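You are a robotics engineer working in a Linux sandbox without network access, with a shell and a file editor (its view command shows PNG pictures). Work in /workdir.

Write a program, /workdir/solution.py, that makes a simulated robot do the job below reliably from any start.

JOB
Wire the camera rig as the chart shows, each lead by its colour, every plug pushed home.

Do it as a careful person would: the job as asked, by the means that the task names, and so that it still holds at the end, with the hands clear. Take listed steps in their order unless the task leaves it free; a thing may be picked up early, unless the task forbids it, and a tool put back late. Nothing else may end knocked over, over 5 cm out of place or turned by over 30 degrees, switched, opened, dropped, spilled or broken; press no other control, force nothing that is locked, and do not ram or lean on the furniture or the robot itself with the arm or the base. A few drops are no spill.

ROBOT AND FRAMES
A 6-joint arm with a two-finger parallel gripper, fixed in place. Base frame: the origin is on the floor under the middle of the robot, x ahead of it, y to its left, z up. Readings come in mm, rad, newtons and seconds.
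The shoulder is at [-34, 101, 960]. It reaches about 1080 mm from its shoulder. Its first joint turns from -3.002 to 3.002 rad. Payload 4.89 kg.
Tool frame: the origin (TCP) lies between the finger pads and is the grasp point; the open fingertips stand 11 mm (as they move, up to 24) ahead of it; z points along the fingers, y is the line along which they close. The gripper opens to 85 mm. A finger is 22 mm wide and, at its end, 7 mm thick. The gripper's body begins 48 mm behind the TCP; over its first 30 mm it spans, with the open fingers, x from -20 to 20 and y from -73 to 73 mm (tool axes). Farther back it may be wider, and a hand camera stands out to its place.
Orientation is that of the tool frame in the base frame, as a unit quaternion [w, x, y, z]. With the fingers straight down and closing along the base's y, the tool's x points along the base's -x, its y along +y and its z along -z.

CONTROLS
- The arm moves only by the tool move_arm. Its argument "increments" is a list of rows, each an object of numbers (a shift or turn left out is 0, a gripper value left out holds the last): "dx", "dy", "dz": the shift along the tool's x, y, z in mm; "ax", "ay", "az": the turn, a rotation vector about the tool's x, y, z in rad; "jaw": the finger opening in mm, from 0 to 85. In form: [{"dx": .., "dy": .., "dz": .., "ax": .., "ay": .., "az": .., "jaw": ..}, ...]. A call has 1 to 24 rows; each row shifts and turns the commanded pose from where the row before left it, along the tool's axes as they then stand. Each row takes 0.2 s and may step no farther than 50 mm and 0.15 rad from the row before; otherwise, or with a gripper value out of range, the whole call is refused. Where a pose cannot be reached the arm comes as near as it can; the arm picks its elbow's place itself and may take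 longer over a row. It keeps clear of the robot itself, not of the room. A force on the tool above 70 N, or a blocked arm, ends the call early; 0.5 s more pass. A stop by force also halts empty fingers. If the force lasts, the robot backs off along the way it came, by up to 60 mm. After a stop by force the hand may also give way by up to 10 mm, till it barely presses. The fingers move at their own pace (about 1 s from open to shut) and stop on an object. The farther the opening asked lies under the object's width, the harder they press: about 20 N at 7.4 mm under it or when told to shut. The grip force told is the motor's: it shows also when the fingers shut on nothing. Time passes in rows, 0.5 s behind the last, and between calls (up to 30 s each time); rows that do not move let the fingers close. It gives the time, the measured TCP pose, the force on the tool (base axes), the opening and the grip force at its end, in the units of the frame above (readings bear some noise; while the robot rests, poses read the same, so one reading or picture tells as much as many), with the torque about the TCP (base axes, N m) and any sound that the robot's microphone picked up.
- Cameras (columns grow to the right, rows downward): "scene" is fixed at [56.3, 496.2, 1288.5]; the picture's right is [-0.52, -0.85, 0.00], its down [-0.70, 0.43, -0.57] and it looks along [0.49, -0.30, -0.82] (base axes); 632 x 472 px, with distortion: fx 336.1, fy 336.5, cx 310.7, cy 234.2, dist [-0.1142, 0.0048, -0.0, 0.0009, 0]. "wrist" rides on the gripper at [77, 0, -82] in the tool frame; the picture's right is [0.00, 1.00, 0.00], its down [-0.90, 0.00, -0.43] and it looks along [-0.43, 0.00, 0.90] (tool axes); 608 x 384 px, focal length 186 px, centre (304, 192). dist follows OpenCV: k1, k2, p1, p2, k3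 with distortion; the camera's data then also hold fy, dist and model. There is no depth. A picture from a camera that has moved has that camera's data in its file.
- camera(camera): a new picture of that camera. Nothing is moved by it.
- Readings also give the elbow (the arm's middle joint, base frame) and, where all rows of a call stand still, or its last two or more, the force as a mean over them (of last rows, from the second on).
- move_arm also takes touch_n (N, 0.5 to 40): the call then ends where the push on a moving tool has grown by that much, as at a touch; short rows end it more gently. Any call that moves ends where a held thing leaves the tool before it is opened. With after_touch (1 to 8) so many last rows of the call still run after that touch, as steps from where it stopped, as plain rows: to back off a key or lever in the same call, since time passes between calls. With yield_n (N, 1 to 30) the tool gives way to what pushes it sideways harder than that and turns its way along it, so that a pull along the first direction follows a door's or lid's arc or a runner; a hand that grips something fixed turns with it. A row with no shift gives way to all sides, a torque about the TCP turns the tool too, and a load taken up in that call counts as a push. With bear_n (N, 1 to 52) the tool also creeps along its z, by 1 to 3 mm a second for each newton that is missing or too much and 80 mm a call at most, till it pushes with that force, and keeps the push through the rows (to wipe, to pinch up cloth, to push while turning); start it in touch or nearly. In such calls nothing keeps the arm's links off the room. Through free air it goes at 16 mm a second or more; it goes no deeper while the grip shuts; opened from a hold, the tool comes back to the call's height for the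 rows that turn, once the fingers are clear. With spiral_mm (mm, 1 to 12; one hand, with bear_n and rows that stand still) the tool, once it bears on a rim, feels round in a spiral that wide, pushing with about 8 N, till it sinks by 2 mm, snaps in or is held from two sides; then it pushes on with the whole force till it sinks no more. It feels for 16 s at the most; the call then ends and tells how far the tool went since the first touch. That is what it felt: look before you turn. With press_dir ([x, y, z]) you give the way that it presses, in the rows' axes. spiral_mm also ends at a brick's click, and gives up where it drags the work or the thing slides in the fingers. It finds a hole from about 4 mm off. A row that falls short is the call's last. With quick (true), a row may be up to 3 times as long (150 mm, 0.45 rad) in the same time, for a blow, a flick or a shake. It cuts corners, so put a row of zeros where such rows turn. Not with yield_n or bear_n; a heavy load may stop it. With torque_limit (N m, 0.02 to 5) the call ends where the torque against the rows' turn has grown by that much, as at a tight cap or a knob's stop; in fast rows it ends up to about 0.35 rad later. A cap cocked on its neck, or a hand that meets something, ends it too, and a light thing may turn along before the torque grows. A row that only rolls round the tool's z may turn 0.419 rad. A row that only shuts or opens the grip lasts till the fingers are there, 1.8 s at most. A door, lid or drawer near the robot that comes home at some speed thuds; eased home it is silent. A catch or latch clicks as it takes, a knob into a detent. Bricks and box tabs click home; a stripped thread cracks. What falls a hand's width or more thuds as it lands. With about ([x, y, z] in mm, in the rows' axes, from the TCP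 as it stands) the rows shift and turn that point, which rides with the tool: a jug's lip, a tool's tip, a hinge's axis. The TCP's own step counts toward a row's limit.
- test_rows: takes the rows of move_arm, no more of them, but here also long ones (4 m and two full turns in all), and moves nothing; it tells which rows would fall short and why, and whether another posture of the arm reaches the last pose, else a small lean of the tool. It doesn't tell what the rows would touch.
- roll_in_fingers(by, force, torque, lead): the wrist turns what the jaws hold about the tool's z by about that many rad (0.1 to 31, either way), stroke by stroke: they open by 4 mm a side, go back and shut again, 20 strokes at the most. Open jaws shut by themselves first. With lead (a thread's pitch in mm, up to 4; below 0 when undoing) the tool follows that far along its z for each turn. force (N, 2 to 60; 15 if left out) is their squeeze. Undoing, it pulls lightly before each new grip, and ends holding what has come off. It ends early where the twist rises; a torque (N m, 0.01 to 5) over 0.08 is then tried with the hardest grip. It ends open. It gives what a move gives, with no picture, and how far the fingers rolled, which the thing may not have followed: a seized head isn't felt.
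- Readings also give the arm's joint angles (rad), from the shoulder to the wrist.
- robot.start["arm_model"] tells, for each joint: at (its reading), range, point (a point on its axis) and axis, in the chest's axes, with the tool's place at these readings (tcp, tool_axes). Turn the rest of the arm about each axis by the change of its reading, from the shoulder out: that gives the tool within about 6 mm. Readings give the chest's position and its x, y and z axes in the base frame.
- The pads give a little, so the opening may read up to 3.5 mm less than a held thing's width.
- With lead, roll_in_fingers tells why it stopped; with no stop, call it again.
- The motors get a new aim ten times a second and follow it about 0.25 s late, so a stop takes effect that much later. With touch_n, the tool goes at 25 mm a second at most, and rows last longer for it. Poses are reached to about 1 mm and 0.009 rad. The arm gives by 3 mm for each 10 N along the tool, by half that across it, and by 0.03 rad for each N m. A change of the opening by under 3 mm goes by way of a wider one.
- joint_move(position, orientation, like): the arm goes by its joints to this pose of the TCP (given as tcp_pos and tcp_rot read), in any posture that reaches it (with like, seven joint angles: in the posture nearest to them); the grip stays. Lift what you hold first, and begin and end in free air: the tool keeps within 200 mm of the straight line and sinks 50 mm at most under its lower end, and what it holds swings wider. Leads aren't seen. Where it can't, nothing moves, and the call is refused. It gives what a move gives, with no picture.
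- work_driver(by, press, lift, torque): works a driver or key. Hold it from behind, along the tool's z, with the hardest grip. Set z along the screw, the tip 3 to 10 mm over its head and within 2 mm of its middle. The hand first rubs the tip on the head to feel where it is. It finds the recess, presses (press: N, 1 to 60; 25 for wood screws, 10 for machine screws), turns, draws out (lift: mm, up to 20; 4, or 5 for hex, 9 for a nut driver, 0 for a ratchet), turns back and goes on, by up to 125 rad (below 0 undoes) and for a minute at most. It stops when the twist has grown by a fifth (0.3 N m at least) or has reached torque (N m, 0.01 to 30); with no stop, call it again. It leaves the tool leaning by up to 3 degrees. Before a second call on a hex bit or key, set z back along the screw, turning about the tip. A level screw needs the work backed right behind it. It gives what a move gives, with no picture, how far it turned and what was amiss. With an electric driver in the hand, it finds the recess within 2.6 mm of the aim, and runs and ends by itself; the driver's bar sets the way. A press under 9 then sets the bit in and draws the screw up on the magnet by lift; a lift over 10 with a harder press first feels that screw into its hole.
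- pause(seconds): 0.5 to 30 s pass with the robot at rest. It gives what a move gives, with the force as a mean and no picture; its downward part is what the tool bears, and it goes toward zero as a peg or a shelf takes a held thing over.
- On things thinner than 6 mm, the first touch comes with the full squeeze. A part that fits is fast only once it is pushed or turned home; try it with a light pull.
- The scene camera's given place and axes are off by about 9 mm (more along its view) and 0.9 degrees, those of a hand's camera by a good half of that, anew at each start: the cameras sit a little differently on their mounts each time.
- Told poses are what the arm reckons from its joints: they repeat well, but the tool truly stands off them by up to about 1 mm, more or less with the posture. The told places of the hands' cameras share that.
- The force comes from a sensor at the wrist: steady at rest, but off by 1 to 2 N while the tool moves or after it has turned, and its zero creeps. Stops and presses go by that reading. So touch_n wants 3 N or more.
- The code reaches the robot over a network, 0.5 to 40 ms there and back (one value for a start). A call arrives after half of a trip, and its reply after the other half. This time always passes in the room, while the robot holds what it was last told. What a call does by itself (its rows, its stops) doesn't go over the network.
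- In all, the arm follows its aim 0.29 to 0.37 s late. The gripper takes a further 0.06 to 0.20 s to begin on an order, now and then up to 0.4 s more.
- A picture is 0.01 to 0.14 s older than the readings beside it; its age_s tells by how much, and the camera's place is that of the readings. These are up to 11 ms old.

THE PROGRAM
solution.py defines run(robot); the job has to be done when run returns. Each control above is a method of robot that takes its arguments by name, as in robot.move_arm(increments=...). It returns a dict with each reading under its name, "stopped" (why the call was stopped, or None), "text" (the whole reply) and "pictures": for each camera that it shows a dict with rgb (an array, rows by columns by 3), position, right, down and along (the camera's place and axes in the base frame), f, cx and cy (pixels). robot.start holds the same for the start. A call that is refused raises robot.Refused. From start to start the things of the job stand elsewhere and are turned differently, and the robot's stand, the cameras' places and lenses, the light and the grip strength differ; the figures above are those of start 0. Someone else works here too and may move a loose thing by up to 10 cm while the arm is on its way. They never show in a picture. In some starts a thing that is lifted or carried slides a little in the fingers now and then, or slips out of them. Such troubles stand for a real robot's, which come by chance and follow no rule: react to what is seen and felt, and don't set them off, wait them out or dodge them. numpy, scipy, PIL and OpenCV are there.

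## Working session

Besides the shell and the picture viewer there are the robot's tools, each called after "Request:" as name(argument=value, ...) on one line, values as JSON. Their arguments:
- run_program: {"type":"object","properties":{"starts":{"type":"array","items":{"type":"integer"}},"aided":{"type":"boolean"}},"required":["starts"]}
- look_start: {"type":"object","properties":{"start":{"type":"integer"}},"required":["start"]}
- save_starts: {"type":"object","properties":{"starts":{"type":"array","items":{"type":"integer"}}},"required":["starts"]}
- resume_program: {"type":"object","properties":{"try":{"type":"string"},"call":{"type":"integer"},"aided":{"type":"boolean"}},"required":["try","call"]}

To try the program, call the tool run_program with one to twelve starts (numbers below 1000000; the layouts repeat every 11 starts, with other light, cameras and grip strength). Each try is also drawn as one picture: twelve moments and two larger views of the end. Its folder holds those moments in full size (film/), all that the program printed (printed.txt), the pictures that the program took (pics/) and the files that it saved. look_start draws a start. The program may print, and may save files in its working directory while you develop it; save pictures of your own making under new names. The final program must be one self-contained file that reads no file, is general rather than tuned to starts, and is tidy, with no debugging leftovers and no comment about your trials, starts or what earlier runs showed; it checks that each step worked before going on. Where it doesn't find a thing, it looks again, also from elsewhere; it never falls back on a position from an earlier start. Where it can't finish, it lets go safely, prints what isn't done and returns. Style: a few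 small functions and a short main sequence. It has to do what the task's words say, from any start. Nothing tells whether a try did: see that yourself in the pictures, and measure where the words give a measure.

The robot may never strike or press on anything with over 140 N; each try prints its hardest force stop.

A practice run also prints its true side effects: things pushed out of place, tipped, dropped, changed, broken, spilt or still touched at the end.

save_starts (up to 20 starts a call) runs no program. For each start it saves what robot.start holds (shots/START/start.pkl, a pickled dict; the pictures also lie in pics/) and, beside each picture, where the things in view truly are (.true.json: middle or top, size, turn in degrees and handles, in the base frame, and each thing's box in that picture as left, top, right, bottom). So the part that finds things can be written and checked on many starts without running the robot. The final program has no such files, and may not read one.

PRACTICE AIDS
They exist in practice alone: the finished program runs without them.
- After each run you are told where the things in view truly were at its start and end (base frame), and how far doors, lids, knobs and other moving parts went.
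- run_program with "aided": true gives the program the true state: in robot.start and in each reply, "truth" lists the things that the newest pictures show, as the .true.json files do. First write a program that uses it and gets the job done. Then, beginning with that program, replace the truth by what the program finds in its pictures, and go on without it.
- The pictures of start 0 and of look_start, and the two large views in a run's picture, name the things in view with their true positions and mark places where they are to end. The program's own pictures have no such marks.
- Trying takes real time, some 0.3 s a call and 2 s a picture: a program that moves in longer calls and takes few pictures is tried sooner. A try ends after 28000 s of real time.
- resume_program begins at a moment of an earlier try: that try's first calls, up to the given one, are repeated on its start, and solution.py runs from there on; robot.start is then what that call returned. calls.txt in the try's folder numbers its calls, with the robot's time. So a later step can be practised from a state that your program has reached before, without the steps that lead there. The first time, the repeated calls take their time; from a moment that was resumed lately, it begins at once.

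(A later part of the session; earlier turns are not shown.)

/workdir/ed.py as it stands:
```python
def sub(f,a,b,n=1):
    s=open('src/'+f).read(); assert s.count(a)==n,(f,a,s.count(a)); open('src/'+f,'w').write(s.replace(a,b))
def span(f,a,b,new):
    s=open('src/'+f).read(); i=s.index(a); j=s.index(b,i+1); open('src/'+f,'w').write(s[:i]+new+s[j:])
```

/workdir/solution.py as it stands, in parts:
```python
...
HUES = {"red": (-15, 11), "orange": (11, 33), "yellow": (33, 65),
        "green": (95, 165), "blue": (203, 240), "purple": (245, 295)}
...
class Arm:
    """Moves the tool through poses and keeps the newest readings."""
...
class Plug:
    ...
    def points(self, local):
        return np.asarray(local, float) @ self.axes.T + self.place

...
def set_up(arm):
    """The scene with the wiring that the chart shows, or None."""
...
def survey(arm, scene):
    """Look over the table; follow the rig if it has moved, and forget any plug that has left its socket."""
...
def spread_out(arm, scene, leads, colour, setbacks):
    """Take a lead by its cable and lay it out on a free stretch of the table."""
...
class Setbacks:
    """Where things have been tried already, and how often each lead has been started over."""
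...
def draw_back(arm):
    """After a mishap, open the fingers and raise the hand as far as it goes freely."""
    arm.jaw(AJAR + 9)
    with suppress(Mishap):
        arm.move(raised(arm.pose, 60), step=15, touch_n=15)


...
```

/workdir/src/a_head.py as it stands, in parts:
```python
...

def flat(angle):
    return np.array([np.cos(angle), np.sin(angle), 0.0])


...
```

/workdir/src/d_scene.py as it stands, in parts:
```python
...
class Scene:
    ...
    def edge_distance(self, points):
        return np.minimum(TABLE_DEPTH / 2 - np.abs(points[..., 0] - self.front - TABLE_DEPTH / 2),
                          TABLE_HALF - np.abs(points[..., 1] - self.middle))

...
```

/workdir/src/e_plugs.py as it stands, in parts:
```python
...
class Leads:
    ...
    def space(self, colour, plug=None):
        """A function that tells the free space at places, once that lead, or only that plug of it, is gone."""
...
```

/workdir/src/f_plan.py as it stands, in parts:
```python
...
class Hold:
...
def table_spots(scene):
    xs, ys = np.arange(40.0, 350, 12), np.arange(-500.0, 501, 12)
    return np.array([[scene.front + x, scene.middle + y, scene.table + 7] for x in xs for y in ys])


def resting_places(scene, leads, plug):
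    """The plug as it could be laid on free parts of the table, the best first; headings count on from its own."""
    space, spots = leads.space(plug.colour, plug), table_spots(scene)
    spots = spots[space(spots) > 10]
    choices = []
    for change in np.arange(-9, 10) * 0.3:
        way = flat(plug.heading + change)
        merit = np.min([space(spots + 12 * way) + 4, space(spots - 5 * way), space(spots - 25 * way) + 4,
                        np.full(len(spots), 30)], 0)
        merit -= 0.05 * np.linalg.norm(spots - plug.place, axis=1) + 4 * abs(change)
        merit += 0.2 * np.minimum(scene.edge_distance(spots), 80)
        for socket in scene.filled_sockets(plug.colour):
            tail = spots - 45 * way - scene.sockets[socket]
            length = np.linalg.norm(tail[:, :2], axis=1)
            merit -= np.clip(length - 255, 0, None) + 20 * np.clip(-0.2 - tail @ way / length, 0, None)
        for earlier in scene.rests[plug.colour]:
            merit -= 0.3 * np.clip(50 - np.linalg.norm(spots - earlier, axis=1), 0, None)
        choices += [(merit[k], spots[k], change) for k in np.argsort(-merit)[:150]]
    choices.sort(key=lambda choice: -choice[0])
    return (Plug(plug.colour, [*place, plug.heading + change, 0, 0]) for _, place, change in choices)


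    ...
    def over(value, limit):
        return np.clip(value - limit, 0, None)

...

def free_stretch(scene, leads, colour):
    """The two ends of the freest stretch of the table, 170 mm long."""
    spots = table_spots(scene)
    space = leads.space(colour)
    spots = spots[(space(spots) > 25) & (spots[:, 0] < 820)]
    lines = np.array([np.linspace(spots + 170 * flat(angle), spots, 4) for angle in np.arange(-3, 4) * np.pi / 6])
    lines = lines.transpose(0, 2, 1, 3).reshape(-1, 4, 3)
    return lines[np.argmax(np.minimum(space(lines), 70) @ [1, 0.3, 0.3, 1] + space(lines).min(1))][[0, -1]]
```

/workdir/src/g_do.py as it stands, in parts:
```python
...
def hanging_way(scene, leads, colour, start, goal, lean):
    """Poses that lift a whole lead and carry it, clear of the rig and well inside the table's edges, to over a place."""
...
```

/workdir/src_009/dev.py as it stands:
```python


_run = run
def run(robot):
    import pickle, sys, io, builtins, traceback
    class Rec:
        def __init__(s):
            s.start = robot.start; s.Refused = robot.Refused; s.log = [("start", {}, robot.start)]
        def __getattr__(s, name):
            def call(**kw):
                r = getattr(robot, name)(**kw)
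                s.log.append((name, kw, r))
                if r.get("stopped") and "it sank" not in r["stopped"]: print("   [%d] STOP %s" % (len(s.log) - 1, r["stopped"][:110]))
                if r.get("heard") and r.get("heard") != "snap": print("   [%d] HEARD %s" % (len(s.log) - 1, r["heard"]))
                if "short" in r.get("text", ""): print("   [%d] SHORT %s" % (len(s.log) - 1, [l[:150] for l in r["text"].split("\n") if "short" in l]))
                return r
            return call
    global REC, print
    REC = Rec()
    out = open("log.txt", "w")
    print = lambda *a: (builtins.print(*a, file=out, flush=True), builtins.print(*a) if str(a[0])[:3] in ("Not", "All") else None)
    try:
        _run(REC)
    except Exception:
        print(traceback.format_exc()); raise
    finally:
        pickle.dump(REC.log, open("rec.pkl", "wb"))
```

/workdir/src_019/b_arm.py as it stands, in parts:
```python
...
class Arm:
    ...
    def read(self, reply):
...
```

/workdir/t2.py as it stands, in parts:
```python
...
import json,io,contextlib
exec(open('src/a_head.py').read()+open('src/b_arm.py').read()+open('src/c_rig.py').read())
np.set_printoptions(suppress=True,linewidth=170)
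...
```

```bash
cd /workdir; cat src/g_do.py
```

```text
# ---------------------------------------------------------------- looking

def side_views(arm, rig):
    """Pictures of both halves of the table and of the rig between them."""
    side, views = 1 if arm.place[1] > rig[1] else -1, []
    for y, lean in ((300, 0.15), (300, -0.35), (0, 0.0), (-300, -0.35), (-300, 0.15)):
        arm.move([rig[0] + 75, rig[1] + side * y, rig[2] + 186, 0, lean], jaw=WIDE, rest=1)
        views.append(arm.look())
    return views


def set_up(arm):
    """The scene with the wiring that the chart shows, or None."""
    rig, views = find_rig(arm)
    if rig is None:
        return None
    scene = Scene(rig, views + side_views(arm, rig))
    for back, up, lean in ((270, 290, -0.85), (240, 340, -0.7), (300, 250, -1.0), (220, 400, -0.5)):
        travel(arm, scene, [*scene.chart_point(0, 0) + [-back, 0, up], 0, lean], WIDE, 200)
        scene.wiring = read_chart(scene, arm.look())
        if scene.wiring:
            return scene
    return None


def survey(arm, scene):
    """Look over the table; follow the rig if it has moved, and forget any plug that has left its socket."""
    side = 300 if arm.place[1] > scene.origin[1] else -300
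    travel(arm, scene, [*scene.origin + [75, side, 186], 0, 0.15], AJAR, 150)
    views = side_views(arm, scene.origin)
    rig = guess_rig(views[2]) if len(scene.plugged) < 5 else None
    if rig is not None and np.linalg.norm(rig[:2] - scene.origin[:2]) + 150 * abs(rig[3] - scene.yaw) > 15:
        print("   rig moved", rig)  # DEV
        rig = find_rig(arm)[0]
        if rig is not None:
            scene.place_rig(rig)
    for socket, hold in list(scene.plugged.items()):
        hidden = sum(filled(scene, views[2], standing(scene, colour, socket)) for colour in HUES) > 0.4
        if not hidden and max(filled(scene, view, standing(scene, hold.colour, socket)) for view in views) < 0.5:
            print("   not standing", hold.colour, socket)  # DEV
            del scene.plugged[socket]
    return Leads(scene, views)


def close_views(arm, scene, place, heading):
    """Pictures from close by on both sides of something that lies along a heading."""
    outward, views = np.arctan2(place[1], place[0]), []
    stances = [(up, yaw, 0) for up in (55, 95) for yaw in (heading + np.pi, heading, outward)]
    stances += [(up, outward + off, lean) for up in (95, 150, 230) for lean in (0, -0.45) for off in (0, 0.7, -0.7)]
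    for aside in (60, -60):
        poses = []
        for up, yaw, lean in stances:
            pose = np.array([*place + aside * flat(heading + np.pi / 2), yaw, lean])
            pose[:3] -= tool_axes(pose) @ [50, 0, up]
            poses.append(best_winding(scene, pose, AJAR, 40))
        pose, gap = max(poses, key=lambda pair: min(pair[1], 12))
        if gap < 2:
            raise Mishap("no room to look")
        travel(arm, scene, pose, AJAR, 62)
        views.append(arm.look())
    return views


def inspect(arm, scene, plug):
    """A close look at a plug: the plug (None if it isn't there) and the pictures."""
    views = close_views(arm, scene, plug.place, plug.heading)
    patches = [Patch(scene, view, plug.colour, plug.place, 36) for view in views]
    guesses = [Plug(plug.colour, plug.state + [0, 0, 0, about, 0, 0]) for about in (0, np.pi)]
    plug = min((fit_plug(patches, guess, [8, 8, 8, 0.5, 0.3, 0.3]) for guess in guesses), key=lambda p: p.misfit)
    print("   seen", plug, '%.2f' % min(filled(scene, view, plug) for view in views))  # DEV
    if min(filled(scene, view, plug) for view in views) < 0.6:
        return None, views
    if abs(plug.dip) < 0.07 and abs(plug.roll) < 0.15 and abs(plug.place[2] - scene.table - 7) < 1.8:
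        level = Plug(plug.colour, [*plug.place[:2], scene.table + 7, plug.heading, 0, 0])
        plug = fit_plug(patches, level, [3, 3, 0, 0.2, 0, 0])
    return plug, views


# ---------------------------------------------------------------- taking plugs

def let_go(arm, opening=AJAR):
    arm.jaw(opening)
    back = arm.pose.copy()
    back[:3] += 25 * (UP - arm.axes[:, 2])
    arm.move(back, raised(back, 30), step=20)


def wound(arm, pose):
    """The pose, with the wrist wound as it is now."""
    return np.array([*pose[:3], arm.pose[3] + wrap(pose[3] - arm.pose[3]), pose[4]])


def look_again(arm, scene, plug, slack):
    """The plug as the hand's camera shows it now, or None if it is gone or partly hidden; and the picture."""
    view = arm.look()
    patches = [Patch(scene, view, plug.colour, plug.place, 38)]
    guesses = [Plug(plug.colour, [*plug.points([ahead, 0, 0]), *plug.state[3:]]) for ahead in (0, -13, 10)]
    again = min((fit_plug(patches, guess, slack) for guess in guesses), key=lambda p: p.misfit)
    shift = (again.place - plug.place) @ plug.axes
    print("   again", shift, "%.2f" % filled(scene, view, again))  # DEV
    return again if filled(scene, view, again) > 0.75 and np.all(np.abs(shift[:2]) < [24, 9]) else None, view


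def close_on(arm, scene, plug, lean, reverse, under):
    """Lower the fingers round a plug and shut them, anew if it has slid along; how it sits in them, or None."""
    for least, most in ((-3, 7), (-4.5, 8), (-4.5, 10)):
        pose = wound(arm, grip_pose(plug, lean, reverse, under))
        if not arm.move(raised(pose, 2), pose, step=5, touch_n=7):
            arm.move(raised(arm.pose, 0.7))
        if arm.place[2] > pose[2] + under - 1.2:
            if arm.width < 20:
                break
            arm.jaw(18.5)
            continue
        arm.jaw(0.0)
        height, roll = max(plug.place[2], scene.table + arm.width / 2), np.pi / 4 if arm.width > 17 else plug.roll
        gripped = Plug(plug.colour, [*plug.place[:2], height, plug.heading, plug.dip, roll])
        seen, view = look_again(arm, scene, gripped, [3, 3, 0, 0.3, 0, 0])
        if seen is None or arm.width > 21:
            break
        ahead = (seen.place - plug.place - arm.place + pose[:3]) @ flat(plug.heading)
        if 12.5 < arm.width < (16.5 if lean else 21) and least - 3 * (not lean) < ahead < most:
            return Hold(seen, arm.place, arm.axes, view)
        arm.jaw(AJAR + 2)
        plug = Plug(plug.colour, [*seen.place[:2], *plug.state[2:]])
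    print("   no grip", (arm.pose - pose).round(2), arm.width)  # DEV
    return let_go(arm, AJAR + 4)


def pick(arm, scene, plug, lean, reverse, under, ahead=0):
    """Grip a plug where it lies, the fingers coming down that far ahead of it; how it sits in them, or None."""
    travel(arm, scene, raised(grip_pose(plug, lean, reverse, under), 30), AJAR, 80)
    plug = look_again(arm, scene, plug, [6, 6, 0, 0.4, 0, 0])[0]
    if plug is None:
        return None
    pose = wound(arm, grip_pose(plug, lean, reverse, under))
    start = moved(pose, ahead, plug.heading)
    arm.move(raised(start, 16), step=15)
    if ahead:
        arm.move(start, pose, step=4, touch_n=8)
    return close_on(arm, scene, plug, lean, reverse, under)


def put_down(arm, scene, hold, pose):
    """Bring the held plug down on the table at a pose, pin first so that its cable trails behind."""
    behind = raised(pose, 30)
    behind[:3] += 30 * flat(pose[3]) * (-1 if hold.reversed else 1)
    arm.move(*route(scene, arm.pose, behind, AJAR, 60), raised(pose, 10), step=25)
    arm.move(raised(pose, -1), step=4, touch_n=5)


def tilt_hand(arm, scene, hold, heading, lean):
    """Lean the hand over a plug just put down, the loosened fingers keeping it in line, and grip it again."""
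    place = arm.place + arm.axes @ hold.place - 2 * flat(heading)
    plug = Plug(hold.colour, [*place[:2], scene.table + 7, heading, 0, 0])
    arm.jaw(arm.width + 3.5)
    tilts = np.linspace(max(arm.pose[4], 0.05), lean, 8)
    if arm.move(*(wound(arm, grip_pose(plug, tilt, under=3)) for tilt in tilts), step=25, touch_n=12):
        return close_on(arm, scene, plug, lean, False, 4.5)
    return let_go(arm, AJAR + 9)


def grasp(arm, scene, leads, plug, views):
    """Get a plug into the leaning hand, straight away or by way of a free place; how it sits there, or None."""
    def depth(along):
        over_cable = crowding(scene, views, plug, along, (-5,)) > 0.02
        return np.clip(plug.place[2] - scene.table - (4.8 if over_cable else 2.5), 2.2, 6)

    level = abs(plug.dip) < 0.15 and abs(plug.roll) < 0.25
    lean = level and crowding(scene, views, plug, (-22, 11), (1, 5)) < 0.02 and tilt_for(scene, plug)
    print("   crowd %.2f %.2f" % tuple(crowding(scene, views, plug, (-22, 11), h) for h in ((1, 5), (-5,))))  # DEV
    print("   lean", lean)  # DEV
    hold = lean and pick(arm, scene, plug, lean, False, depth((-22, 11)))
    if hold:
        return hold
    plan, ahead = plan_shift(scene, leads, plug), way_in(scene, views, plug)
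    print("   shift", plan and (plan[0], plan[1].place[:2].round().tolist(), round(np.degrees(plan[1].heading)), plan[3]))  # DEV
    if ahead: print("   slide", ahead)  # DEV
    hold = plan and pick(arm, scene, plug, 0, plan[0], depth((ahead - 12, ahead + 11)), ahead)
    if not hold:
        return None
    reverse, laid, yaw, lean = plan
    scene.rests[plug.colour].append(laid.place)
    pose = hold.lying(laid.place, laid.heading)
    put_down(arm, scene, hold, np.array([*pose[:3], yaw, pose[4]]))
    return let_go(arm, AJAR + 9) if reverse else tilt_hand(arm, scene, hold, laid.heading, lean)


def give_back(arm, scene, leads, hold):
    """Lay a plug that won't go in on the table again."""
    side = 1 if scene.local(arm.place)[1] > 0 else -1
    near = Plug(hold.colour, [*scene.room([60, side * 300, 7 - HUB_HEIGHT]), side * np.pi / 2, 0, 0])
    poses = (best_winding(scene, hold.lying(laid.place, laid.heading), AJAR, 25) for laid in resting_places(scene, leads, near))
    arm.move(raised(arm.pose, max(0, scene.table + 200 - arm.place[2])))
    put_down(arm, scene, hold, next((pose for pose, gap in poses if gap > 6), hold.lying(near.place, near.heading)))
    let_go(arm, AJAR + 9)


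# ---------------------------------------------------------------- plugging in

def hanging_way(scene, leads, colour, start, goal, lean):
    """Poses that lift a whole lead and carry it, clear of the rig and well inside the table's edges, to over a place."""
    middle = np.median(np.vstack([leads.points[colour], start]), 0)
    here, there = scene.local(np.array([middle, goal]))[:, 1]
    stops = [((start + middle) / 2, 240), (middle, 470 if abs(here) > 230 else 590)]
    stops += [(scene.room([60, y, 0]), 590) for y in np.sign(there) * np.array([-220, 0, 220]) if (y - here) * there > 0]
    return [aloft(scene, scene.inside(place), height, np.arctan2(place[1], place[0]) / 2, lean) for place, height in stops]


def lay_out(arm, scene, leads, hold, spot, yaw):
    """Lift the whole lead and lay its other plug at a spot, on the way to its device; a picture from aloft."""
    away = (spot - scene.sockets[scene.wiring[hold.colour][0]]) * [1, 1, 0]
    away /= np.linalg.norm(away)
    lean = max(hold.lean - np.pi / 2, -0.55)
    over = aloft(scene, spot + 15 * away, 470, yaw, lean)
    carry(arm, scene, 70, *hanging_way(scene, leads, hold.colour, arm.place, spot, lean), over, step=28, rest=8)
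    view = arm.look()
    arm.move(raised(over, -50), aloft(scene, spot - 60 * away, 345, yaw, lean), step=16)
    return view


def bring_over(arm, scene, hold, socket, yaw):
    """Lift a lead's second plug and let the slack down between the devices and the hub; a picture from aloft."""
    ends, lean = list(scene.wiring[hold.colour]), max(hold.lean - np.pi / 2, -0.55)
    halfway, gap = (arm.place + scene.sockets[ends].mean(0)) / 2, scene.room([70, SOCKETS[ends, 1].mean(), 0])
    carry(arm, scene, 80, aloft(scene, halfway, 260, yaw, lean), aloft(scene, gap, 330, yaw, lean), step=25, rest=1)
    return arm.look()


def socket_shift(scene, view, socket):
    """How far a socket's square shows from where it was taken to be; nothing if it is hidden."""
    local, pixels = matched_corners(view, [*scene.origin, scene.yaw], 9)
    own = np.linalg.norm(local - SOCKETS[socket], axis=1) < 20
    print("   square", own.any())  # DEV
    return (view.on_level(pixels[own], scene.sockets[socket][2]) - scene.room(local[own])).mean(0) if own.any() else 0


def feel_top(arm, scene, pose):
    """The pose at the height where the pin meets the top, felt at two places beside the hole."""
    heights = []
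    for heading in (scene.yaw, scene.yaw + np.pi / 2):
        beside = moved(pose, 14, heading)
        arm.move(raised(beside, 11), step=15)
        arm.move(raised(beside, -6), step=3, touch_n=5)
        heights.append(arm.place[2] - pose[2])
    print("   top %.1f/%.1f" % tuple(heights))  # DEV
    return raised(pose, min(*heights, 8))


def sweep(arm, scene, pose, radius):
    """Push cables away from a socket with the pin: outwards from the hole, once round it and back."""
    pose, ring = raised(pose, 1.3), []
    for heading in scene.yaw + np.arange(15) * np.pi / 6:
        free = (r for r in range(radius, 14, -4) if clearance(scene, moved(pose, r, heading), 14) > 1)
        ring.append(moved(pose, next(free, 14), heading))
    arm.move(raised(arm.pose, 8), raised(pose, 8), raised(pose, 3), step=8)
    if not arm.move(pose, *ring, pose, step=8, touch_n=12):
        print("   sweep stopped")  # DEV
        arm.move(raised(arm.pose, 8), raised(pose, 8), raised(pose, 3), step=8)


def push_in(arm, scene, hold, socket, yaw, radius):
    """Clear a socket and push the held plug into it; how deep the pin went, and whether it snapped."""
    way = SOCKETS[socket] + [[20 * (socket < 6), 0, 70], [0, 0, 32]]
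    arm.move(*(hold.upright(tip, yaw) for tip in scene.room(way)), step=20, rest=1)
    pose = feel_top(arm, scene, hold.upright(scene.sockets[socket] + socket_shift(scene, arm.look(), socket), yaw))
    sweep(arm, scene, pose, radius)
    arm.look()  # DEV
    arm.feel_in()
    sank = -arm.reply.get("the tool went since the first touch", [0, 0, 0])[2]  # DEV
    print("   in %d yaw %.2f" % (socket, yaw - scene.yaw), arm.reply.get("heard"), "depth %.1f sank %.1f" % (pose[2] - arm.place[2], sank), (arm.place - pose[:3])[:2], arm.width)  # DEV
    return pose[2] - arm.place[2], "snap" in str(arm.reply.get("heard"))


def draw_out(arm, scene, hold, socket, depth):
    """Shut the fingers on a plug whose pin is that deep in a socket, and draw it out."""
    arm.jaw(0.0)
    if not 12.5 < arm.width < 21:
        raise Mishap("the plug isn't in the fingers")
    hold.measure(standing(scene, hold.colour, socket, max(PIN_LENGTH[hold.colour] - depth, 0)), arm.place, arm.axes)
    scene.plugged.pop(socket, None)
    arm.move(raised(arm.pose, 20), step=5)


def plug_in(arm, scene, hold, socket, wish):
    """Push the held plug in till it snaps home at its full depth, and let go; or else keep hold of it."""
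    for radius, excess in ((22, 0.2), (42, -0.4), (22, -0.6), (42, -0.8)):
        yaw, gap = entry_yaw(scene, hold, socket, hold.on_edge, wish)
        if arm.width < 12.5 or gap < -4:
            return
        depth, snapped = push_in(arm, scene, hold, socket, yaw, radius)
        if snapped and depth > PIN_LENGTH[hold.colour] + excess:
            scene.plugged[socket], hold.home = hold, arm.pose
            return let_go(arm)
        if depth > 5:
            arm.jaw(arm.width + 3.5)
            fingers = arm.place[2] - finger_drop(arm.pose[4]) - scene.sockets[socket][2]
            arm.move(raised(arm.pose, np.clip(5 - fingers, 0, 4)), step=4)
            draw_out(arm, scene, hold, socket, depth)
        elif hold.colour in BLADED:
            hold.on_edge = not hold.on_edge
        arm.move(raised(arm.pose, 50), step=12)


def connect(arm, scene, leads, hold):
    """Take the held plug to its socket, the device's first, and plug it in."""
    socket = scene.empty_sockets(hold.colour)[0]
    if scene.filled_sockets(hold.colour):
        wish = np.sign(scene.local(arm.place)[1]) * (1.9 if socket > 5 else 0.15)
        view = bring_over(arm, scene, hold, socket, np.clip(wish, -1.5, 1.5))
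    else:
        spot = landing_place(scene, leads, hold.colour)[1]
        scene.landings[hold.colour].append(spot)
        print("   land", spot.round(), scene.local(spot).round())  # DEV
        wish = np.sign(scene.local(spot)[1]) * 1.9
        view = lay_out(arm, scene, leads, hold, spot, np.clip(wish, -1.5, 1.5))
    if hold.on_edge is None:
        hold.on_edge = hold.colour in BLADED and blade_on_edge(hold, [hold.view, view])
    plug_in(arm, scene, hold, socket, wish)


def deliver(arm, scene, leads, hold):
    """Connect the held plug; whatever stays in the fingers is laid back on the table."""
    try:
        connect(arm, scene, leads, hold)
    finally:
        if 1.5 < arm.width < 21:
            give_back(arm, scene, leads, hold)


# ---------------------------------------------------------------- leads that offer no plug to grip

def unplug(arm, scene, socket):
    """Pull a plug out of its socket again; how it sits in the fingers, or None."""
    hold = scene.plugged[socket]
    back = raised(hold.home, 25)
    back[:3] -= 25 * tool_axes(back)[:, 2]
    travel(arm, scene, raised(back, 30), AJAR + 6, 185)
    if not arm.move(back, raised(hold.home, 0.4), step=6, touch_n=8):
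        return let_go(arm)
    draw_out(arm, scene, hold, socket, PIN_LENGTH[hold.colour])
    return hold


def take_cable(arm, scene, colour, place, heading):
    """Grip a cable from above near a place; True if it is in the fingers."""
    views = close_views(arm, scene, place, heading)
    spots = place + np.array([[0, y, z] for y in np.arange(-25, 25.1) for z in np.arange(-3, 70.0)]) @ turn(z=heading).T
    cover = np.mean([np.min([sample(colour_maps(scene, view)[colour], view.pixels(spots + x * flat(heading)))
                             for view in views], 0) for x in (-4, 0, 4)], 0)
    if cover.max() < 0.6:
        return False
    best = spots[np.argmax(np.minimum(cover, 0.9) - 0.002 * np.linalg.norm(spots - place, axis=1))]
    core = np.average(spots, axis=0, weights=cover ** 2 * (np.linalg.norm(spots - best, axis=1) < 6))
    poses = [best_winding(scene, np.array([*core + 24 * UP, heading + about, 0]), AJAR) for about in (0, np.pi)]
    pose, gap = max(poses, key=lambda pair: pair[1])
    print("   cable", place, core, gap)  # DEV
    if gap <= -1:
        return False
    travel(arm, scene, raised(pose, 25), AJAR - 3, 80)
    if not arm.move(raised(pose, -8), step=5, touch_n=5):
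        arm.move(raised(arm.pose, 0.7))
    arm.jaw(0.0)
    print("   cable width", arm.width, arm.place - pose[:3])  # DEV
    if not 1.5 < arm.width < 16:
        let_go(arm)
        return False
    return True


def spread_out(arm, scene, leads, colour, setbacks):
    """Take a lead by its cable and lay it out on a free stretch of the table."""
    for place, heading in cable_places(scene, leads, colour):
        poses = [np.array([*place + 26 * UP, heading + about, 0]) for about in (0, np.pi)]
        if not setbacks.at(colour, place) and max(best_winding(scene, pose, AJAR)[1] for pose in poses) > 1:
            setbacks.add(colour, place)
            if take_cable(arm, scene, colour, place, heading):
                first, last = free_stretch(scene, leads, colour)
                way = hanging_way(scene, leads, colour, place, first, -0.4)
                way += [aloft(scene, first, height, 0, -0.4) for height in (430, 230)]
                carry(arm, scene, 70, *way, aloft(scene, last, 45, 0, 0), step=22)
                let_go(arm, AJAR + 9)
            return


def start_over(arm, scene, leads, colour, setbacks):
    """Lift a lead as a whole, by its plug in the rig or by its cable, to lay it elsewhere."""
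    print("   start over", colour)  # DEV
    setbacks.restarts[colour] += 1
    for socket in scene.filled_sockets(colour):
        hold = unplug(arm, scene, socket)
        if hold:
            return deliver(arm, scene, leads, hold)
    return spread_out(arm, scene, leads, colour, setbacks)


# ---------------------------------------------------------------- the job

class Setbacks:
    """Where things have been tried already, and how often each lead has been started over."""

    def __init__(self):
        self.places, self.restarts = [], dict.fromkeys(HUES, 0)

    def add(self, colour, place):
        self.places.append((colour, place))

    def at(self, colour, place):
        return sum(c == colour and np.linalg.norm(p - place) < 12 for c, p in self.places)


def choose(scene, leads, setbacks):
    """The colour to go on with and its best plug, or None for a plug if the lead has to be started over.

    Leads on top come first, and those of the middle sockets, so that none has to pass under another's arch.
    """
    def lead_merit(colour):
        if scene.filled_sockets(colour):
            return 70
        from_rig = np.abs(scene.local(np.vstack([leads.points[colour], SHOULDER]))[:, 1]).mean()
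        further_in = sum(0 < SOCKETS[k, 1] / SOCKETS[scene.wiring[colour][0], 1] < 1
                         for k in range(6, 12) if k not in scene.plugged)
        return (min(landing_place(scene, leads, colour)[0], 40) / 2 - 12 * min(leads.covered[colour], 3) ** 1.6
                - 0.03 * from_rig - 26 * further_in)

    def plug_merit(plug):
        free = leads.space(plug.colour, plug)(plug.points([[x, y, 0] for x in (-12, 0, 8) for y in (-9, 9)])).min()
        doubtful = sum(filled(scene, view, plug) > 0.6 for view in leads.views) < 2
        return (2 * np.clip(free, -3, 10) + 5 * bool(tilt_for(scene, plug)) - 20 * doubtful
                - 45 * setbacks.at(plug.colour, plug.place) - 50 * hemmed_in(scene, plug))

    choices = []
    for colour in filter(scene.empty_sockets, HUES):
        merit = lead_merit(colour)
        choices += [(merit + plug_merit(plug), colour, plug) for plug in leads.plugs[colour]]
        choices.append((merit - 24 - 15 * setbacks.restarts[colour], colour, None))
    print("  ", " ".join("%s%.0f" % (c[0], m) for m, c, p in choices if p))  # DEV
    return max(choices, key=lambda choice: choice[0])[1:]


def next_step(arm, scene, leads, setbacks):
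    """Put one more plug in, or else change something so that it may work the next time."""
    colour, sighting = choose(scene, leads, setbacks)
    if sighting is None:
        return start_over(arm, scene, leads, colour, setbacks)
    setbacks.add(colour, sighting.place)
    plug, views = inspect(arm, scene, sighting)
    if plug is None:
        return setbacks.add(colour, sighting.place)
    hold = grasp(arm, scene, leads, plug, views)
    if hold:
        deliver(arm, scene, leads, hold)


def draw_back(arm):
    """After a mishap, open the fingers and raise the hand as far as it goes freely."""
    arm.jaw(AJAR + 9)
    with suppress(Mishap):
        arm.move(raised(arm.pose, 60), step=15, touch_n=15)


def run(robot):
    np.set_printoptions(suppress=True, precision=1, linewidth=200)  # DEV
    arm, scene, setbacks = Arm(robot), None, Setbacks()
    for steps_left in range(STEPS, -1, -1):
        try:
            scene = scene or set_up(arm)
            if scene:
                leads = survey(arm, scene)
                print("[%d] %.0fs" % (len(REC.log), arm.reply["clock"]), sorted(scene.plugged))  # DEV
                if len(scene.plugged) == len(SOCKETS):
                    print("All six leads are connected.")
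                    return
                if steps_left:
                    next_step(arm, scene, leads, setbacks)
            elif steps_left < STEPS - 1:
                break
        except (Mishap, robot.Refused) as mishap:
            print("   mishap", str(mishap)[:60])  # DEV
            draw_back(arm)
    missing = filter(scene.empty_sockets, HUES) if scene else ["the rig or its chart wasn't found"]
    print("Not done: " + ", ".join(missing))
```

```bash
cd /workdir; cp -r src src_021; cat lg.py; ls runs | tail -30; grep -h "seen" runs/02[01]_*/log.txt | awk '{print $(NF-1)}' | sed 's/m//' | sort -n | awk '{a[NR]=$1} END{for(i=1;i<=NR;i+=int(NR/40)+1) printf "%s ", a[i]; print a[NR], NR}'; python3 lg.py 021_start26 | cut -c1-260 | head -60
```

```text
# one line per step
import re,sys
for d in sys.argv[1:]:
    a=None
    if ':' in d: d,a=d.split(':',1)
    t=open(f'runs/{d}/log.txt').read(); print('==',d)
    out=[]
    for st in re.split(r'\n(?=\[\d+\])',t)[1:]:
        L=st.split('\n'); o=re.match(r'\[(\d+)\]',L[0]).group(1)+' n%d'%len(eval(L[0][L[0].index('s [')+2:]))
        for l in L[1:]:
            l=l.strip()
            if m:=re.match(r'seen (\w+) \[(.*?)\] m\S+ (\S+)',l): o+=' %s(%s)%s'%(m[1][:2],','.join('%.0f'%float(x) for x in m[2].split()),'' if float(m[3])>.9 else 'f'+m[3])
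            elif m:=re.match(r'crowd (\S+) (\S+)',l): o+=('' if m[1]==m[2]=='0.00' else f' c{m[1]}/{m[2]}')
            elif m:=re.match(r'lean (\S+)',l): o+=' L'+m[1] if m[1][0] in '01' else ''
            elif m:=re.match(r'again \[(.*?)\] (\S+)',l):
                v=[float(x) for x in m[1].split()]
                if max(map(abs,v))>2 or float(m[2])<.8: o+=' a(%.0f,%.0f)%s'%(v[0],v[1],'' if float(m[2])>.8 else 'f'+m[2])
            elif m:=re.match(r'in (\d+) yaw (\S+) (\S+) depth (\S+) sank (\S+)',l): o+=f' in{m[1]}y{float(m[2]):.1f}'+(f'OK{m[4]}' if m[3]=='snap' else f'FAIL d{m[4]} s{m[5]}')
            elif l.startswith('square'): o+=' sq?' if 'False' in l else ''
            elif l.startswith('top'): o=re.sub('( T){1,2}$','',o)+' t'+l[4:]
            elif 'STOP' in l and 'as much as was asked' in l: o+=' T'
            elif 'SHORT' in l: o+=' SHORT'
            elif m:=re.match(r'shift \((\w+), \[(\S+), (\S+)\], (\S+), (\S+)\)',l): o+=' >%s%.0f,%.0f,%s,L%s'%('R' if m[1]=='True' else '',float(m[2]),float(m[3]),m[4],m[5])
            elif re.match(r'([a-z]-?\d+ ?)*$',l) or l.startswith(('land','blade')): pass
            else: o+=' |'+re.sub(r'\s+',' ',l)[:70]
        out.append(o)
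    print('\n'.join(eval('out[%s]'%a) if a else out))
012_start7
013_start1
014_start13
014_start14
014_start16
014_start17
014_start19
014_start20
014_start21
015_start22
015_start24
015_start25
015_start27
015_start28
015_start31
016_start24
017_start16
018_start20
019_start23
019_start26
019_start29
019_start30
019_start32
019_start35
019_start36
020_start36
021_start26
021_start29
021_start33
021_start36
0.138 0.141 0.149 0.151 0.154 0.157 0.158 0.159 0.161 0.167 0.170 0.176 0.178 0.198 0.300 0.624 0.654 0.712 0.727 0.757 0.784 0.798 0.829 1.152 1.277 1.306 1.407 1.595 1.595 55
== 021_start26
38 n0 re(722,-68,747,179,0,-2) >726,-48,162,L0.8 T t2.1/2.6 in9y2.0OK10.4
85 n1 re(710,474,748,79,4,-9) >690,468,79,L0.8 T a(2,1) sq? t2.3/2.4 in5y0.8OK9.9
129 n2 gr(747,431,752,-124,9,-2)f0.87 c0.05/0.22 >690,432,-89,L0.8 |slide 24 a(4,-1) T T T |no grip [ -6.8 -13.9 5.8 -0. 0. ] 18.8
156 n2 pu(577,606,747,175,1,-2) >594,624,140,L1.05 a(5,1) t1.5/1.5 in8y-0.4OK14.7
203 n3 pu(701,491,747,111,0,-3) >690,468,77,L0.8 T a(9,1) a(8,1) sq? t1.4/1.4 in3y0.4OK14.4
251 n4 ye(573,-192,747,-151,1,4) L1.05 sq? t1.1/1.3 in7y0.0OK14.6
292 n5 ye(725,549,750,97,16,-4) c0.02/0.06 >642,456,97,L0.8 T a(3,1) sq? t1.9/1.8 in2y0.0OK14.8
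336 n6 bl(623,-134,746,164,1,-3) L1.05 sq? t1.1/1.2 in6y-1.6OK9.6
378 n7 bl(671,568,749,121,12,-6) c0.12/0.12 >702,600,121,L0.92 |slide 16 T a(-2,1) a(-2,1) t2.5/2.5 in0y0.0OK10.0
427 n8 |start over green |cable [786.1 458.9 742.8] [786.5 457.7 744.6] 36.9330642144806 T |cable width 2.6 [0.2 0.6 0. ]
452 n8 gr(657,-216,754,113,36,-5) >654,-216,113,L1.05 T a(-32,-0)f0.00 |no grip [-0. -0.2 -0. 0. 0. ] 0.0
482 n8 or(647,539,747,179,-0,-7) c0.11/0.09 >654,576,144,L0.8 |slide -24 a(3,1) T t1.6/1.6 in11y-2.0OK15.2
530 n9 or(637,-226,746,-113,1,3) L0.92 t1.1/1.2 in4y0.0OK15.3
567 n10 |start over green
578 n10 gr(679,-334,757,102,-40,37) >678,-264,102,L1.05 a(-10,-2) a(-10,-1) a(-8,-1) |[595] HEARD thud, thud, thud a(-29,-6)f0.00 |no grip [0.2 0.4 0.2 0. 0. ] 0.0
614 n10 |start over green
625 n10 |start over green
636 n10 |start over green
647 n10 |start over green
658 n10 |start over green
669 n10 |start over green
680 n10 |start over green
691 n10 |start over green
702 n10 |start over green
713 n10 |start over green
724 n10 |start over green
735 n10 |start over green
746 n10 |start over green
757 n10 |start over green
768 n10 |start over green
779 n10 |start over green
790 n10 |start over green
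801 n10 |start over green
812 n10 |start over green
823 n10 |start over green
834 n10 |start over green
845 n10 |start over green
856 n10 |start over green
867 n10 |start over green
878 n10 |start over green
889 n10 |start over green
900 n10 |start over green
911 n10 |start over green
922 n10 |start over green
933 n10 |start over green
944 n10 |Not done: green
```

```bash
cd /workdir; for r in 021_start26 021_start29 021_start36 021_start33; do echo == $r; grep -E "seen|no grip|slide|^   in " runs/$r/log.txt | cut -c1-120 | awk '/seen/{printf "\n%s", $0; next} {printf " | %s", substr($0,1,22)}'; echo; done
```

```text
== 021_start26

   seen red [722.1 -68.3 746.7 179.2   0.4  -2.3] m0.758 1.00 |    in 9 yaw 1.96 snap 
   seen red [710.3 474.2 748.5  79.    3.7  -8.7] m0.158 1.00 |    in 5 yaw 0.79 snap 
   seen green [ 746.9  431.2  752.5 -123.8    8.6   -2.4] m1.306 0.87 |    slide 24 |    no grip [ -6.8 -13.
   seen purple [576.9 605.5 746.7 174.9   0.6  -2.1] m0.730 1.00 |    in 8 yaw -0.39 snap
   seen purple [700.8 490.6 747.1 111.4   0.4  -2.7] m0.170 1.00 |    in 3 yaw 0.39 snap 
   seen yellow [ 573.3 -191.7  746.6 -151.4    0.7    3.8] m0.710 1.00 |    in 7 yaw 0.00 snap 
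   seen yellow [724.7 549.3 749.7  97.3  16.4  -3.8] m0.159 1.00 |    in 2 yaw 0.00 snap 
   seen blue [ 623.1 -134.2  746.5  163.9    0.8   -2.8] m0.654 1.00 |    in 6 yaw -1.57 snap
   seen blue [671.4 567.8 749.  120.9  11.8  -5.7] m0.141 1.00 |    slide 16 |    in 0 yaw 0.00 snap 
   seen green [ 657.4 -215.6  753.6  112.7   35.7   -5.1] m0.198 1.00 |    no grip [-0.  -0.2 
   seen orange [646.6 539.2 747.2 178.7  -0.5  -6.7] m1.595 1.00 |    slide -24 |    in 11 yaw -1.96 sna
   seen orange [ 636.9 -225.7  746.5 -113.     1.4    2.8] m0.155 1.00 |    in 4 yaw 0.00 snap 
   seen green [ 679.2 -333.6  756.8  102.3  -40.5   36.8] m0.149 1.00 |    no grip [0.2 0.4 0.
== 021_start29

   seen red [ 660.8  -54.6  747.6 -178.8    1.2    2.4] m0.300 1.00 |    in 9 yaw -1.96 snap
   seen red [ 780.5 -126.9  747.1  -69.6    0.5    3.3] m0.160 1.00 |    in 5 yaw 0.00 snap 
   seen green [711.1 487.4 747.6 175.3   0.4   5.4] m0.804 1.00 |    in 10 yaw -1.57 sna
   seen green [ 692.9 -141.8  748.  -118.5    3.     5.9] m0.161 1.00 |    in 1 yaw -1.57 snap
   seen orange [612.2 506.9 747.6 179.8   0.5   2.7] m0.837 1.00 |    in 11 yaw 0.39 snap
   seen orange [ 684.5 -241.3  750.9 -119.6   17.8    5.5] m0.154 1.00 |    in 4 yaw 0.00 snap 
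   seen yellow [ 637.4 -225.5  747.1  175.3    0.2    2. ] m0.712 1.00 |    in 7 yaw 1.96 snap 
   seen yellow [679.7 525.2 746.9 114.    0.4  -0.1] m0.168 1.00 |    in 2 yaw 0.00 snap 
   seen blue [ 648.8  -46.6  749.4 -119.4   16.2  -22.6] m1.277 0.60
   seen purple [ 557.1  659.   747.7 -158.7    0.5    0.4] m0.829 1.00 |    in 8 yaw 0.39 snap 
   seen purple [713.7 483.5 747.7 114.9   0.7  -0.2] m0.176 1.00 |    in 3 yaw 0.00 snap 
   seen blue [ 629.7 -106.5  747.6 -107.8    0.9    6.4] m1.407 1.00 |    slide 16 |    no grip [ 0.2 -0.5 
   seen blue [ 610.   -82.4  747.5 -125.6    0.8    1.8] m1.556 1.00 |    no grip [-0.6 -0.5 
   seen blue [ 656.4  -27.7  752.7 -116.8   12.9  -28.7] m1.277 0.53
   seen blue [662.3 577.2 750.   -6.1 -16.6  25.4] m1.270 1.00 |    no grip [-0.8 -0.3 
   seen blue [554.9 593.  748.4 163.    2.9   2.2] m0.163 1.00 |    in 6 yaw -1.57 snap
   seen blue [ 740.5  462.   748.4 -145.     1.    -8.4] m0.192 1.00 |    in 0 yaw -1.57 None |    in 0 yaw -1.57 snap
== 021_start36

   seen red [ 604.8 -128.   746.9 -154.3    1.1    1.7] m0.615 1.00 |    in 9 yaw -1.96 snap
   seen red [ 765.5 -191.4  746.5  -87.6    1.5    3.7] m0.153 1.00 |    in 5 yaw 0.00 snap 
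   seen purple [763.1 486.5 746.2 146.3   1.7  -5.8] m0.784 1.00 |    in 8 yaw -0.39 snap
   seen purple [821.5 357.7 747.9 113.2   4.4  -1.8] m0.167 1.00 |    in 3 yaw 0.00 snap  |    in 3 yaw 0.00 snap 
   seen yellow [ 640.8 -334.   746.7 -173.6    0.6    1.4] m0.727 1.00 |    in 7 yaw 0.00 snap 
   seen yellow [786.5 417.6 746.7 110.1   1.2  -2.6] m0.157 1.00 |    in 2 yaw 0.00 snap 
   seen blue [ 616.2 -220.   747.  -159.4    1.2    0.6] m0.624 1.00 |    in 6 yaw -1.57 snap
   seen blue [774.7 417.7 746.7 106.8   1.5  -1.3] m0.151 1.00 |    in 0 yaw -1.57 snap
   seen green [ 603.9  216.8  747.  -176.1    1.1   -2.8] m0.645 1.00 |    in 10 yaw 1.57 snap
   seen green [ 810.8 -204.4  746.4  -87.5    3.6    8. ] m0.138 1.00 |    in 1 yaw -1.57 snap
   seen orange [707.4 398.8 751.2  59.7   3.4   3.2] m1.152 0.93 |    slide -24 |    no grip [-10.  -14.
   seen orange [ 681.2 -311.9  749.   177.4    0.6  -22.5] m0.141 1.00 |    in 11 yaw 0.39 snap
   seen orange [ 734.4 -299.3  746.6 -110.8    1.1    2.4] m0.151 1.00 |    in 4 yaw 0.00 snap 
== 021_start33

   seen purple [ 508.3  571.   746.5 -174.7    0.4   -1.1] m0.798 1.00 |    in 8 yaw 1.96 snap 
   seen purple [595.7 569.4 747.6 117.5   0.9  12.5] m0.159 1.00 |    in 3 yaw 0.39 snap 
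   seen yellow [ 608.  -174.4  746.6  170.1    0.3   -1.8] m0.757 1.00 |    in 7 yaw 0.00 snap 
   seen yellow [621.  588.6 747.1 114.6   3.3  -4. ] m0.173 1.00 |    in 2 yaw 0.00 snap  |    in 2 yaw 0.39 snap 
   seen blue [ 557.8  -43.9  746.7 -158.4    0.6   -0.2] m0.792 1.00 |    in 6 yaw -1.57 snap
   seen blue [638.1 590.6 746.7 100.7   1.5  -3.3] m0.149 1.00 |    in 0 yaw -1.57 snap
   seen red [612.2 -20.1 748.3  90.3   2.3 -14.3] m1.384 1.00 |    in 9 yaw 0.39 snap 
   seen red [ 600.1   -7.6  752.8 -128.3   31.1    0.9] m0.178 1.00 |    in 5 yaw -0.39 snap |    in 5 yaw -0.39 snap
   seen green [ 674.7  546.2  746.4 -172.8    1.1   -1.9] m0.248 1.00 |    in 10 yaw 1.57 snap
   seen green [ 640.9   -7.2  746.9 -122.9    2.4    3.8] m0.177 1.00 |    in 1 yaw 0.00 snap 
   seen orange [ 559.2  517.7  746.4 -157.4    0.2   -1.2] m0.718 1.00 |    in 11 yaw 0.39 snap
   seen orange [ 580.  -116.8  746.8 -122.9    0.3   -0.9] m0.158 1.00 |    in 4 yaw -0.39 snap
```

```bash
cd /workdir; cat ed.py; cat mk.sh; python3 - <<'E'
from ed import *
span('src/f_plan.py','def free_stretch(','    return lines[np.argmax(np.minimum(space(lines), 70) @ [1, 0.3, 0.3, 1] + space(lines).min(1))][[0, -1]]','''XXX''') if False else None
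E
grep -n "over(" src/*.py | head -20
```

```text
def sub(f,a,b,n=1):
    s=open('src/'+f).read(); assert s.count(a)==n,(f,a,s.count(a)); open('src/'+f,'w').write(s.replace(a,b))
def span(f,a,b,new):
    s=open('src/'+f).read(); i=s.index(a); j=s.index(b,i+1); open('src/'+f,'w').write(s[:i]+new+s[j:])
cat src/[a-z]_*.py src/dev.py > solution.py; python3 -m pyflakes solution.py 2>/dev/null | grep -v "REC\|traceback\|'time'\|redefinition"; python3 -c "import ast;ast.parse(open('solution.py').read())"; date
src/f_plan.py:242:    def over(value, limit):
src/f_plan.py:248:    merit -= over(np.abs(np.linalg.norm(away[:, :2], axis=1) - 285), 25) + over(290, np.abs(local[:, 1]))
src/f_plan.py:249:    merit -= over(120, scene.chart_distance(spots + 70 * UP)) + over(np.hypot(spots[:, 0], spots[:, 1]), 900)
src/f_plan.py:250:    merit -= 0.15 * np.abs(local[:, 0] - 60) + 0.01 * over(110, scene.edge_distance(spots)) ** 2
src/f_plan.py:252:        merit -= 0.4 * over(100, np.linalg.norm(spots - earlier, axis=1))
src/g_do.py:224:def bring_over(arm, scene, hold, socket, yaw):
src/g_do.py:312:        view = bring_over(arm, scene, hold, socket, np.clip(wish, -1.5, 1.5))
src/g_do.py:388:def start_over(arm, scene, leads, colour, setbacks):
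src/g_do.py:447:        return start_over(arm, scene, leads, colour, setbacks)
```

```bash
cd /workdir; python3 - <<'E'
from ed import *
sub('f_plan.py','''    def over(value, limit):
        return np.clip(value - limit, 0, None)

''','')
sub('a_head.py','''def flat(angle):''','''def excess(value, limit):
    return np.clip(np.subtract(value, limit), 0, None)


def flat(angle):''')
s=open('src/f_plan.py').read()
s=s.replace('over(np.abs(np.linalg','excess(np.abs(np.linalg').replace('+ over(','+ excess(').replace('-= over(','-= excess(').replace('* over(','* excess(')
s=s[:s.index('def free_stretch(')]+'''def free_stretch(scene, leads, colour):
    """The ends of a free stretch of the table, 170 mm long, with room for a lead's slack beyond the first."""
    spots, space = table_spots(scene), leads.space(colour)
    spots = spots[(space(spots) > 25) & (spots[:, 0] < 820)]
    ways = np.array([flat(angle) for angle in np.arange(-3, 4) * np.pi / 6])
    lines = (spots[:, None, None] + np.array([300, 170, 113, 57, 0])[:, None] * ways[:, None]).reshape(-1, 5, 3)
    merit = np.minimum(space(lines), 70) @ [0.4, 1, 0.3, 0.3, 1] + space(lines).min(1)
    merit -= 2 * excess([70, 150, 0, 0, 100], scene.edge_distance(lines)).sum(1)
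    merit -= 0.5 * excess(np.linalg.norm(lines[:, 1, :2], axis=1), 900)
    return lines[merit.argmax(), [1, -1]]
'''
open('src/f_plan.py','w').write(s)
sub('f_plan.py','merit -= np.clip(length - 255, 0, None) + 20 * np.clip(-0.2 - tail @ way / length, 0, None)','merit -= excess(length, 255) + 20 * excess(-0.2, tail @ way / length)')
sub('f_plan.py','merit -= 0.3 * np.clip(50 - np.linalg.norm(spots - earlier, axis=1), 0, None)','merit -= 0.3 * excess(50, np.linalg.norm(spots - earlier, axis=1))')
sub('g_do.py','for height in (430, 230)]','for height in (450, 380)]')
sub('g_do.py','for radius, excess in ((22, 0.2), (42, -0.4), (22, -0.6), (42, -0.8)):','for radius, margin in ((22, 0.2), (42, -0.4), (22, -0.6), (42, -0.8)):')
sub('g_do.py','PIN_LENGTH[hold.colour] + excess:','PIN_LENGTH[hold.colour] + margin:')
sub('g_do.py','''                way = hanging_way(scene, leads, colour, place, first, -0.4)
''','''                print("   stretch", first, last, scene.edge_distance(np.array([first, last])))  # DEV
                way = hanging_way(scene, leads, colour, place, first, -0.4)
''')
E
grep -n "excess\|over(" src/*.py | cut -c1-150; cat replay.py | head -40
```

```text
src/a_head.py:50:def excess(value, limit):
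src/f_plan.py:202:            merit -= excess(length, 255) + 20 * excess(-0.2, tail @ way / length)
src/f_plan.py:204:            merit -= 0.3 * excess(50, np.linalg.norm(spots - earlier, axis=1))
src/f_plan.py:245:    merit -= excess(np.abs(np.linalg.norm(away[:, :2], axis=1) - 285), 25) + excess(290, np.abs(local[:, 1]))
src/f_plan.py:246:    merit -= excess(120, scene.chart_distance(spots + 70 * UP)) + excess(np.hypot(spots[:, 0], spots[:, 1]), 900)
src/f_plan.py:247:    merit -= 0.15 * np.abs(local[:, 0] - 60) + 0.01 * excess(110, scene.edge_distance(spots)) ** 2
src/f_plan.py:249:        merit -= 0.4 * excess(100, np.linalg.norm(spots - earlier, axis=1))
src/f_plan.py:297:    merit -= 2 * excess([70, 150, 0, 0, 100], scene.edge_distance(lines)).sum(1)
src/f_plan.py:298:    merit -= 0.5 * excess(np.linalg.norm(lines[:, 1, :2], axis=1), 900)
src/g_do.py:224:def bring_over(arm, scene, hold, socket, yaw):
src/g_do.py:312:        view = bring_over(arm, scene, hold, socket, np.clip(wish, -1.5, 1.5))
src/g_do.py:389:def start_over(arm, scene, leads, colour, setbacks):
src/g_do.py:448:        return start_over(arm, scene, leads, colour, setbacks)
# rebuilds scene + views from a recorded run
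from lib import *
import re
def views_of(log,idx,mount): return [View(log[i][2]['pictures']['wrist'],mount) for i in idx]
def setup(d):
    log=load(d); P=[i for i,p in pics(log)]
    t=open(f'runs/{d}/log.txt').read()
    steps=[int(m) for m in re.findall(r'^\[(\d+)\]',t,re.M)]
    import io,contextlib
    o=0
    while guess_rig(views_of(log,P[o:o+1],np.zeros(6))[0]) is None: o+=1
    v=views_of(log,P[o:o+6],np.zeros(6))
    with contextlib.redirect_stdout(io.StringIO()):
        rig,mount=fit_rig_and_mount(v,guess_rig(v[0]),np.zeros(6))
    v=views_of(log,P[o:o+11],mount); scene=Scene(rig,v)
    scene.wiring={'blue':(6,0),'yellow':(7,2),'purple':(8,3),'red':(9,5),'green':(10,1),'orange':(11,4)}
    return log,P,steps,mount,scene
def ortho(scene,views,res=1.0,z=3):
    xs=scene.front+np.arange(470,-10,-res); ys=scene.middle+np.arange(560,-560,-res)
    g=np.stack(np.broadcast_arrays(xs[:,None],ys[None],scene.table+z),-1)
    out=np.zeros(g.shape,np.float32); best=np.full(g.shape[:2],1e9)
    for v in views:
        px=v.pixels(g).astype(np.float32); im=cv2.remap(v.rgb*scene.gain,px,None,cv2.INTER_CUBIC)
        ok=(px[...,0]>0)&(px[...,0]<607)&(px[...,1]>0)&(px[...,1]<383)&(cv2.remap(cv2.erode(v.rgb.max(2),np.ones((5,5))),px,None,1)>0)
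        c=np.abs(g[...,1]-v.place[1])+.01*np.abs(px[...,1]-120)+(px[...,1]>235)*150
        u=ok&(c<best); out[u]=im[u]; best[u]=c[u]
    return np.clip(out[...,::-1]*1.25,0,255).astype(np.uint8)
if __name__=='__main__':
    ims=[]
    for a in sys.argv[1:]:
        d,sel=a.split(':',1); log,P,steps,mount,scene=setup(d)
        for s in eval('steps[%s]'%sel) if ':' in sel else [steps[int(k)] for k in sel.split(',')]:
            v=views_of(log,[i for i in P if i<s][-5:],mount); im=ortho(scene,v,1.4); cv2.putText(im,d+' '+str(s),(3,14),0,.55,(0,255,255)); ims.append(im)
    mont(ims,'v/a.png',2,1)
```

```bash
cd /workdir; cat > exp.py <<'E'
def run(robot):
    np.set_printoptions(suppress=True, precision=1, linewidth=200)
    arm, setbacks = Arm(robot), Setbacks()
    scene = set_up(arm)
    done = []
    for k in range(5):
        leads = survey(arm, scene)
        print("[%d] %.0fs" % (len(REC.log), arm.reply["clock"]), sorted(scene.plugged))
        print("   edges", {c: (round(scene.edge_distance(leads.points[c]).min()) if len(leads.points[c]) else None, len(leads.plugs[c])) for c in done})
        if k == 4: break
        colour = min((c for c in HUES if c not in done), key=lambda c: leads.covered[c])
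        done.append(colour)
        print("   start over", colour)
        try:
            spread_out(arm, scene, leads, colour, setbacks)
        except Mishap as m:
            print("   mishap", m); draw_back(arm)
E
cat src/[a-z]_*.py exp.py src/dev.py > solution.py; ls src
```

```text
a_head.py
b_arm.py
c_rig.py
d_scene.py
dev.py
e_plugs.py
f_plan.py
g_do.py
```

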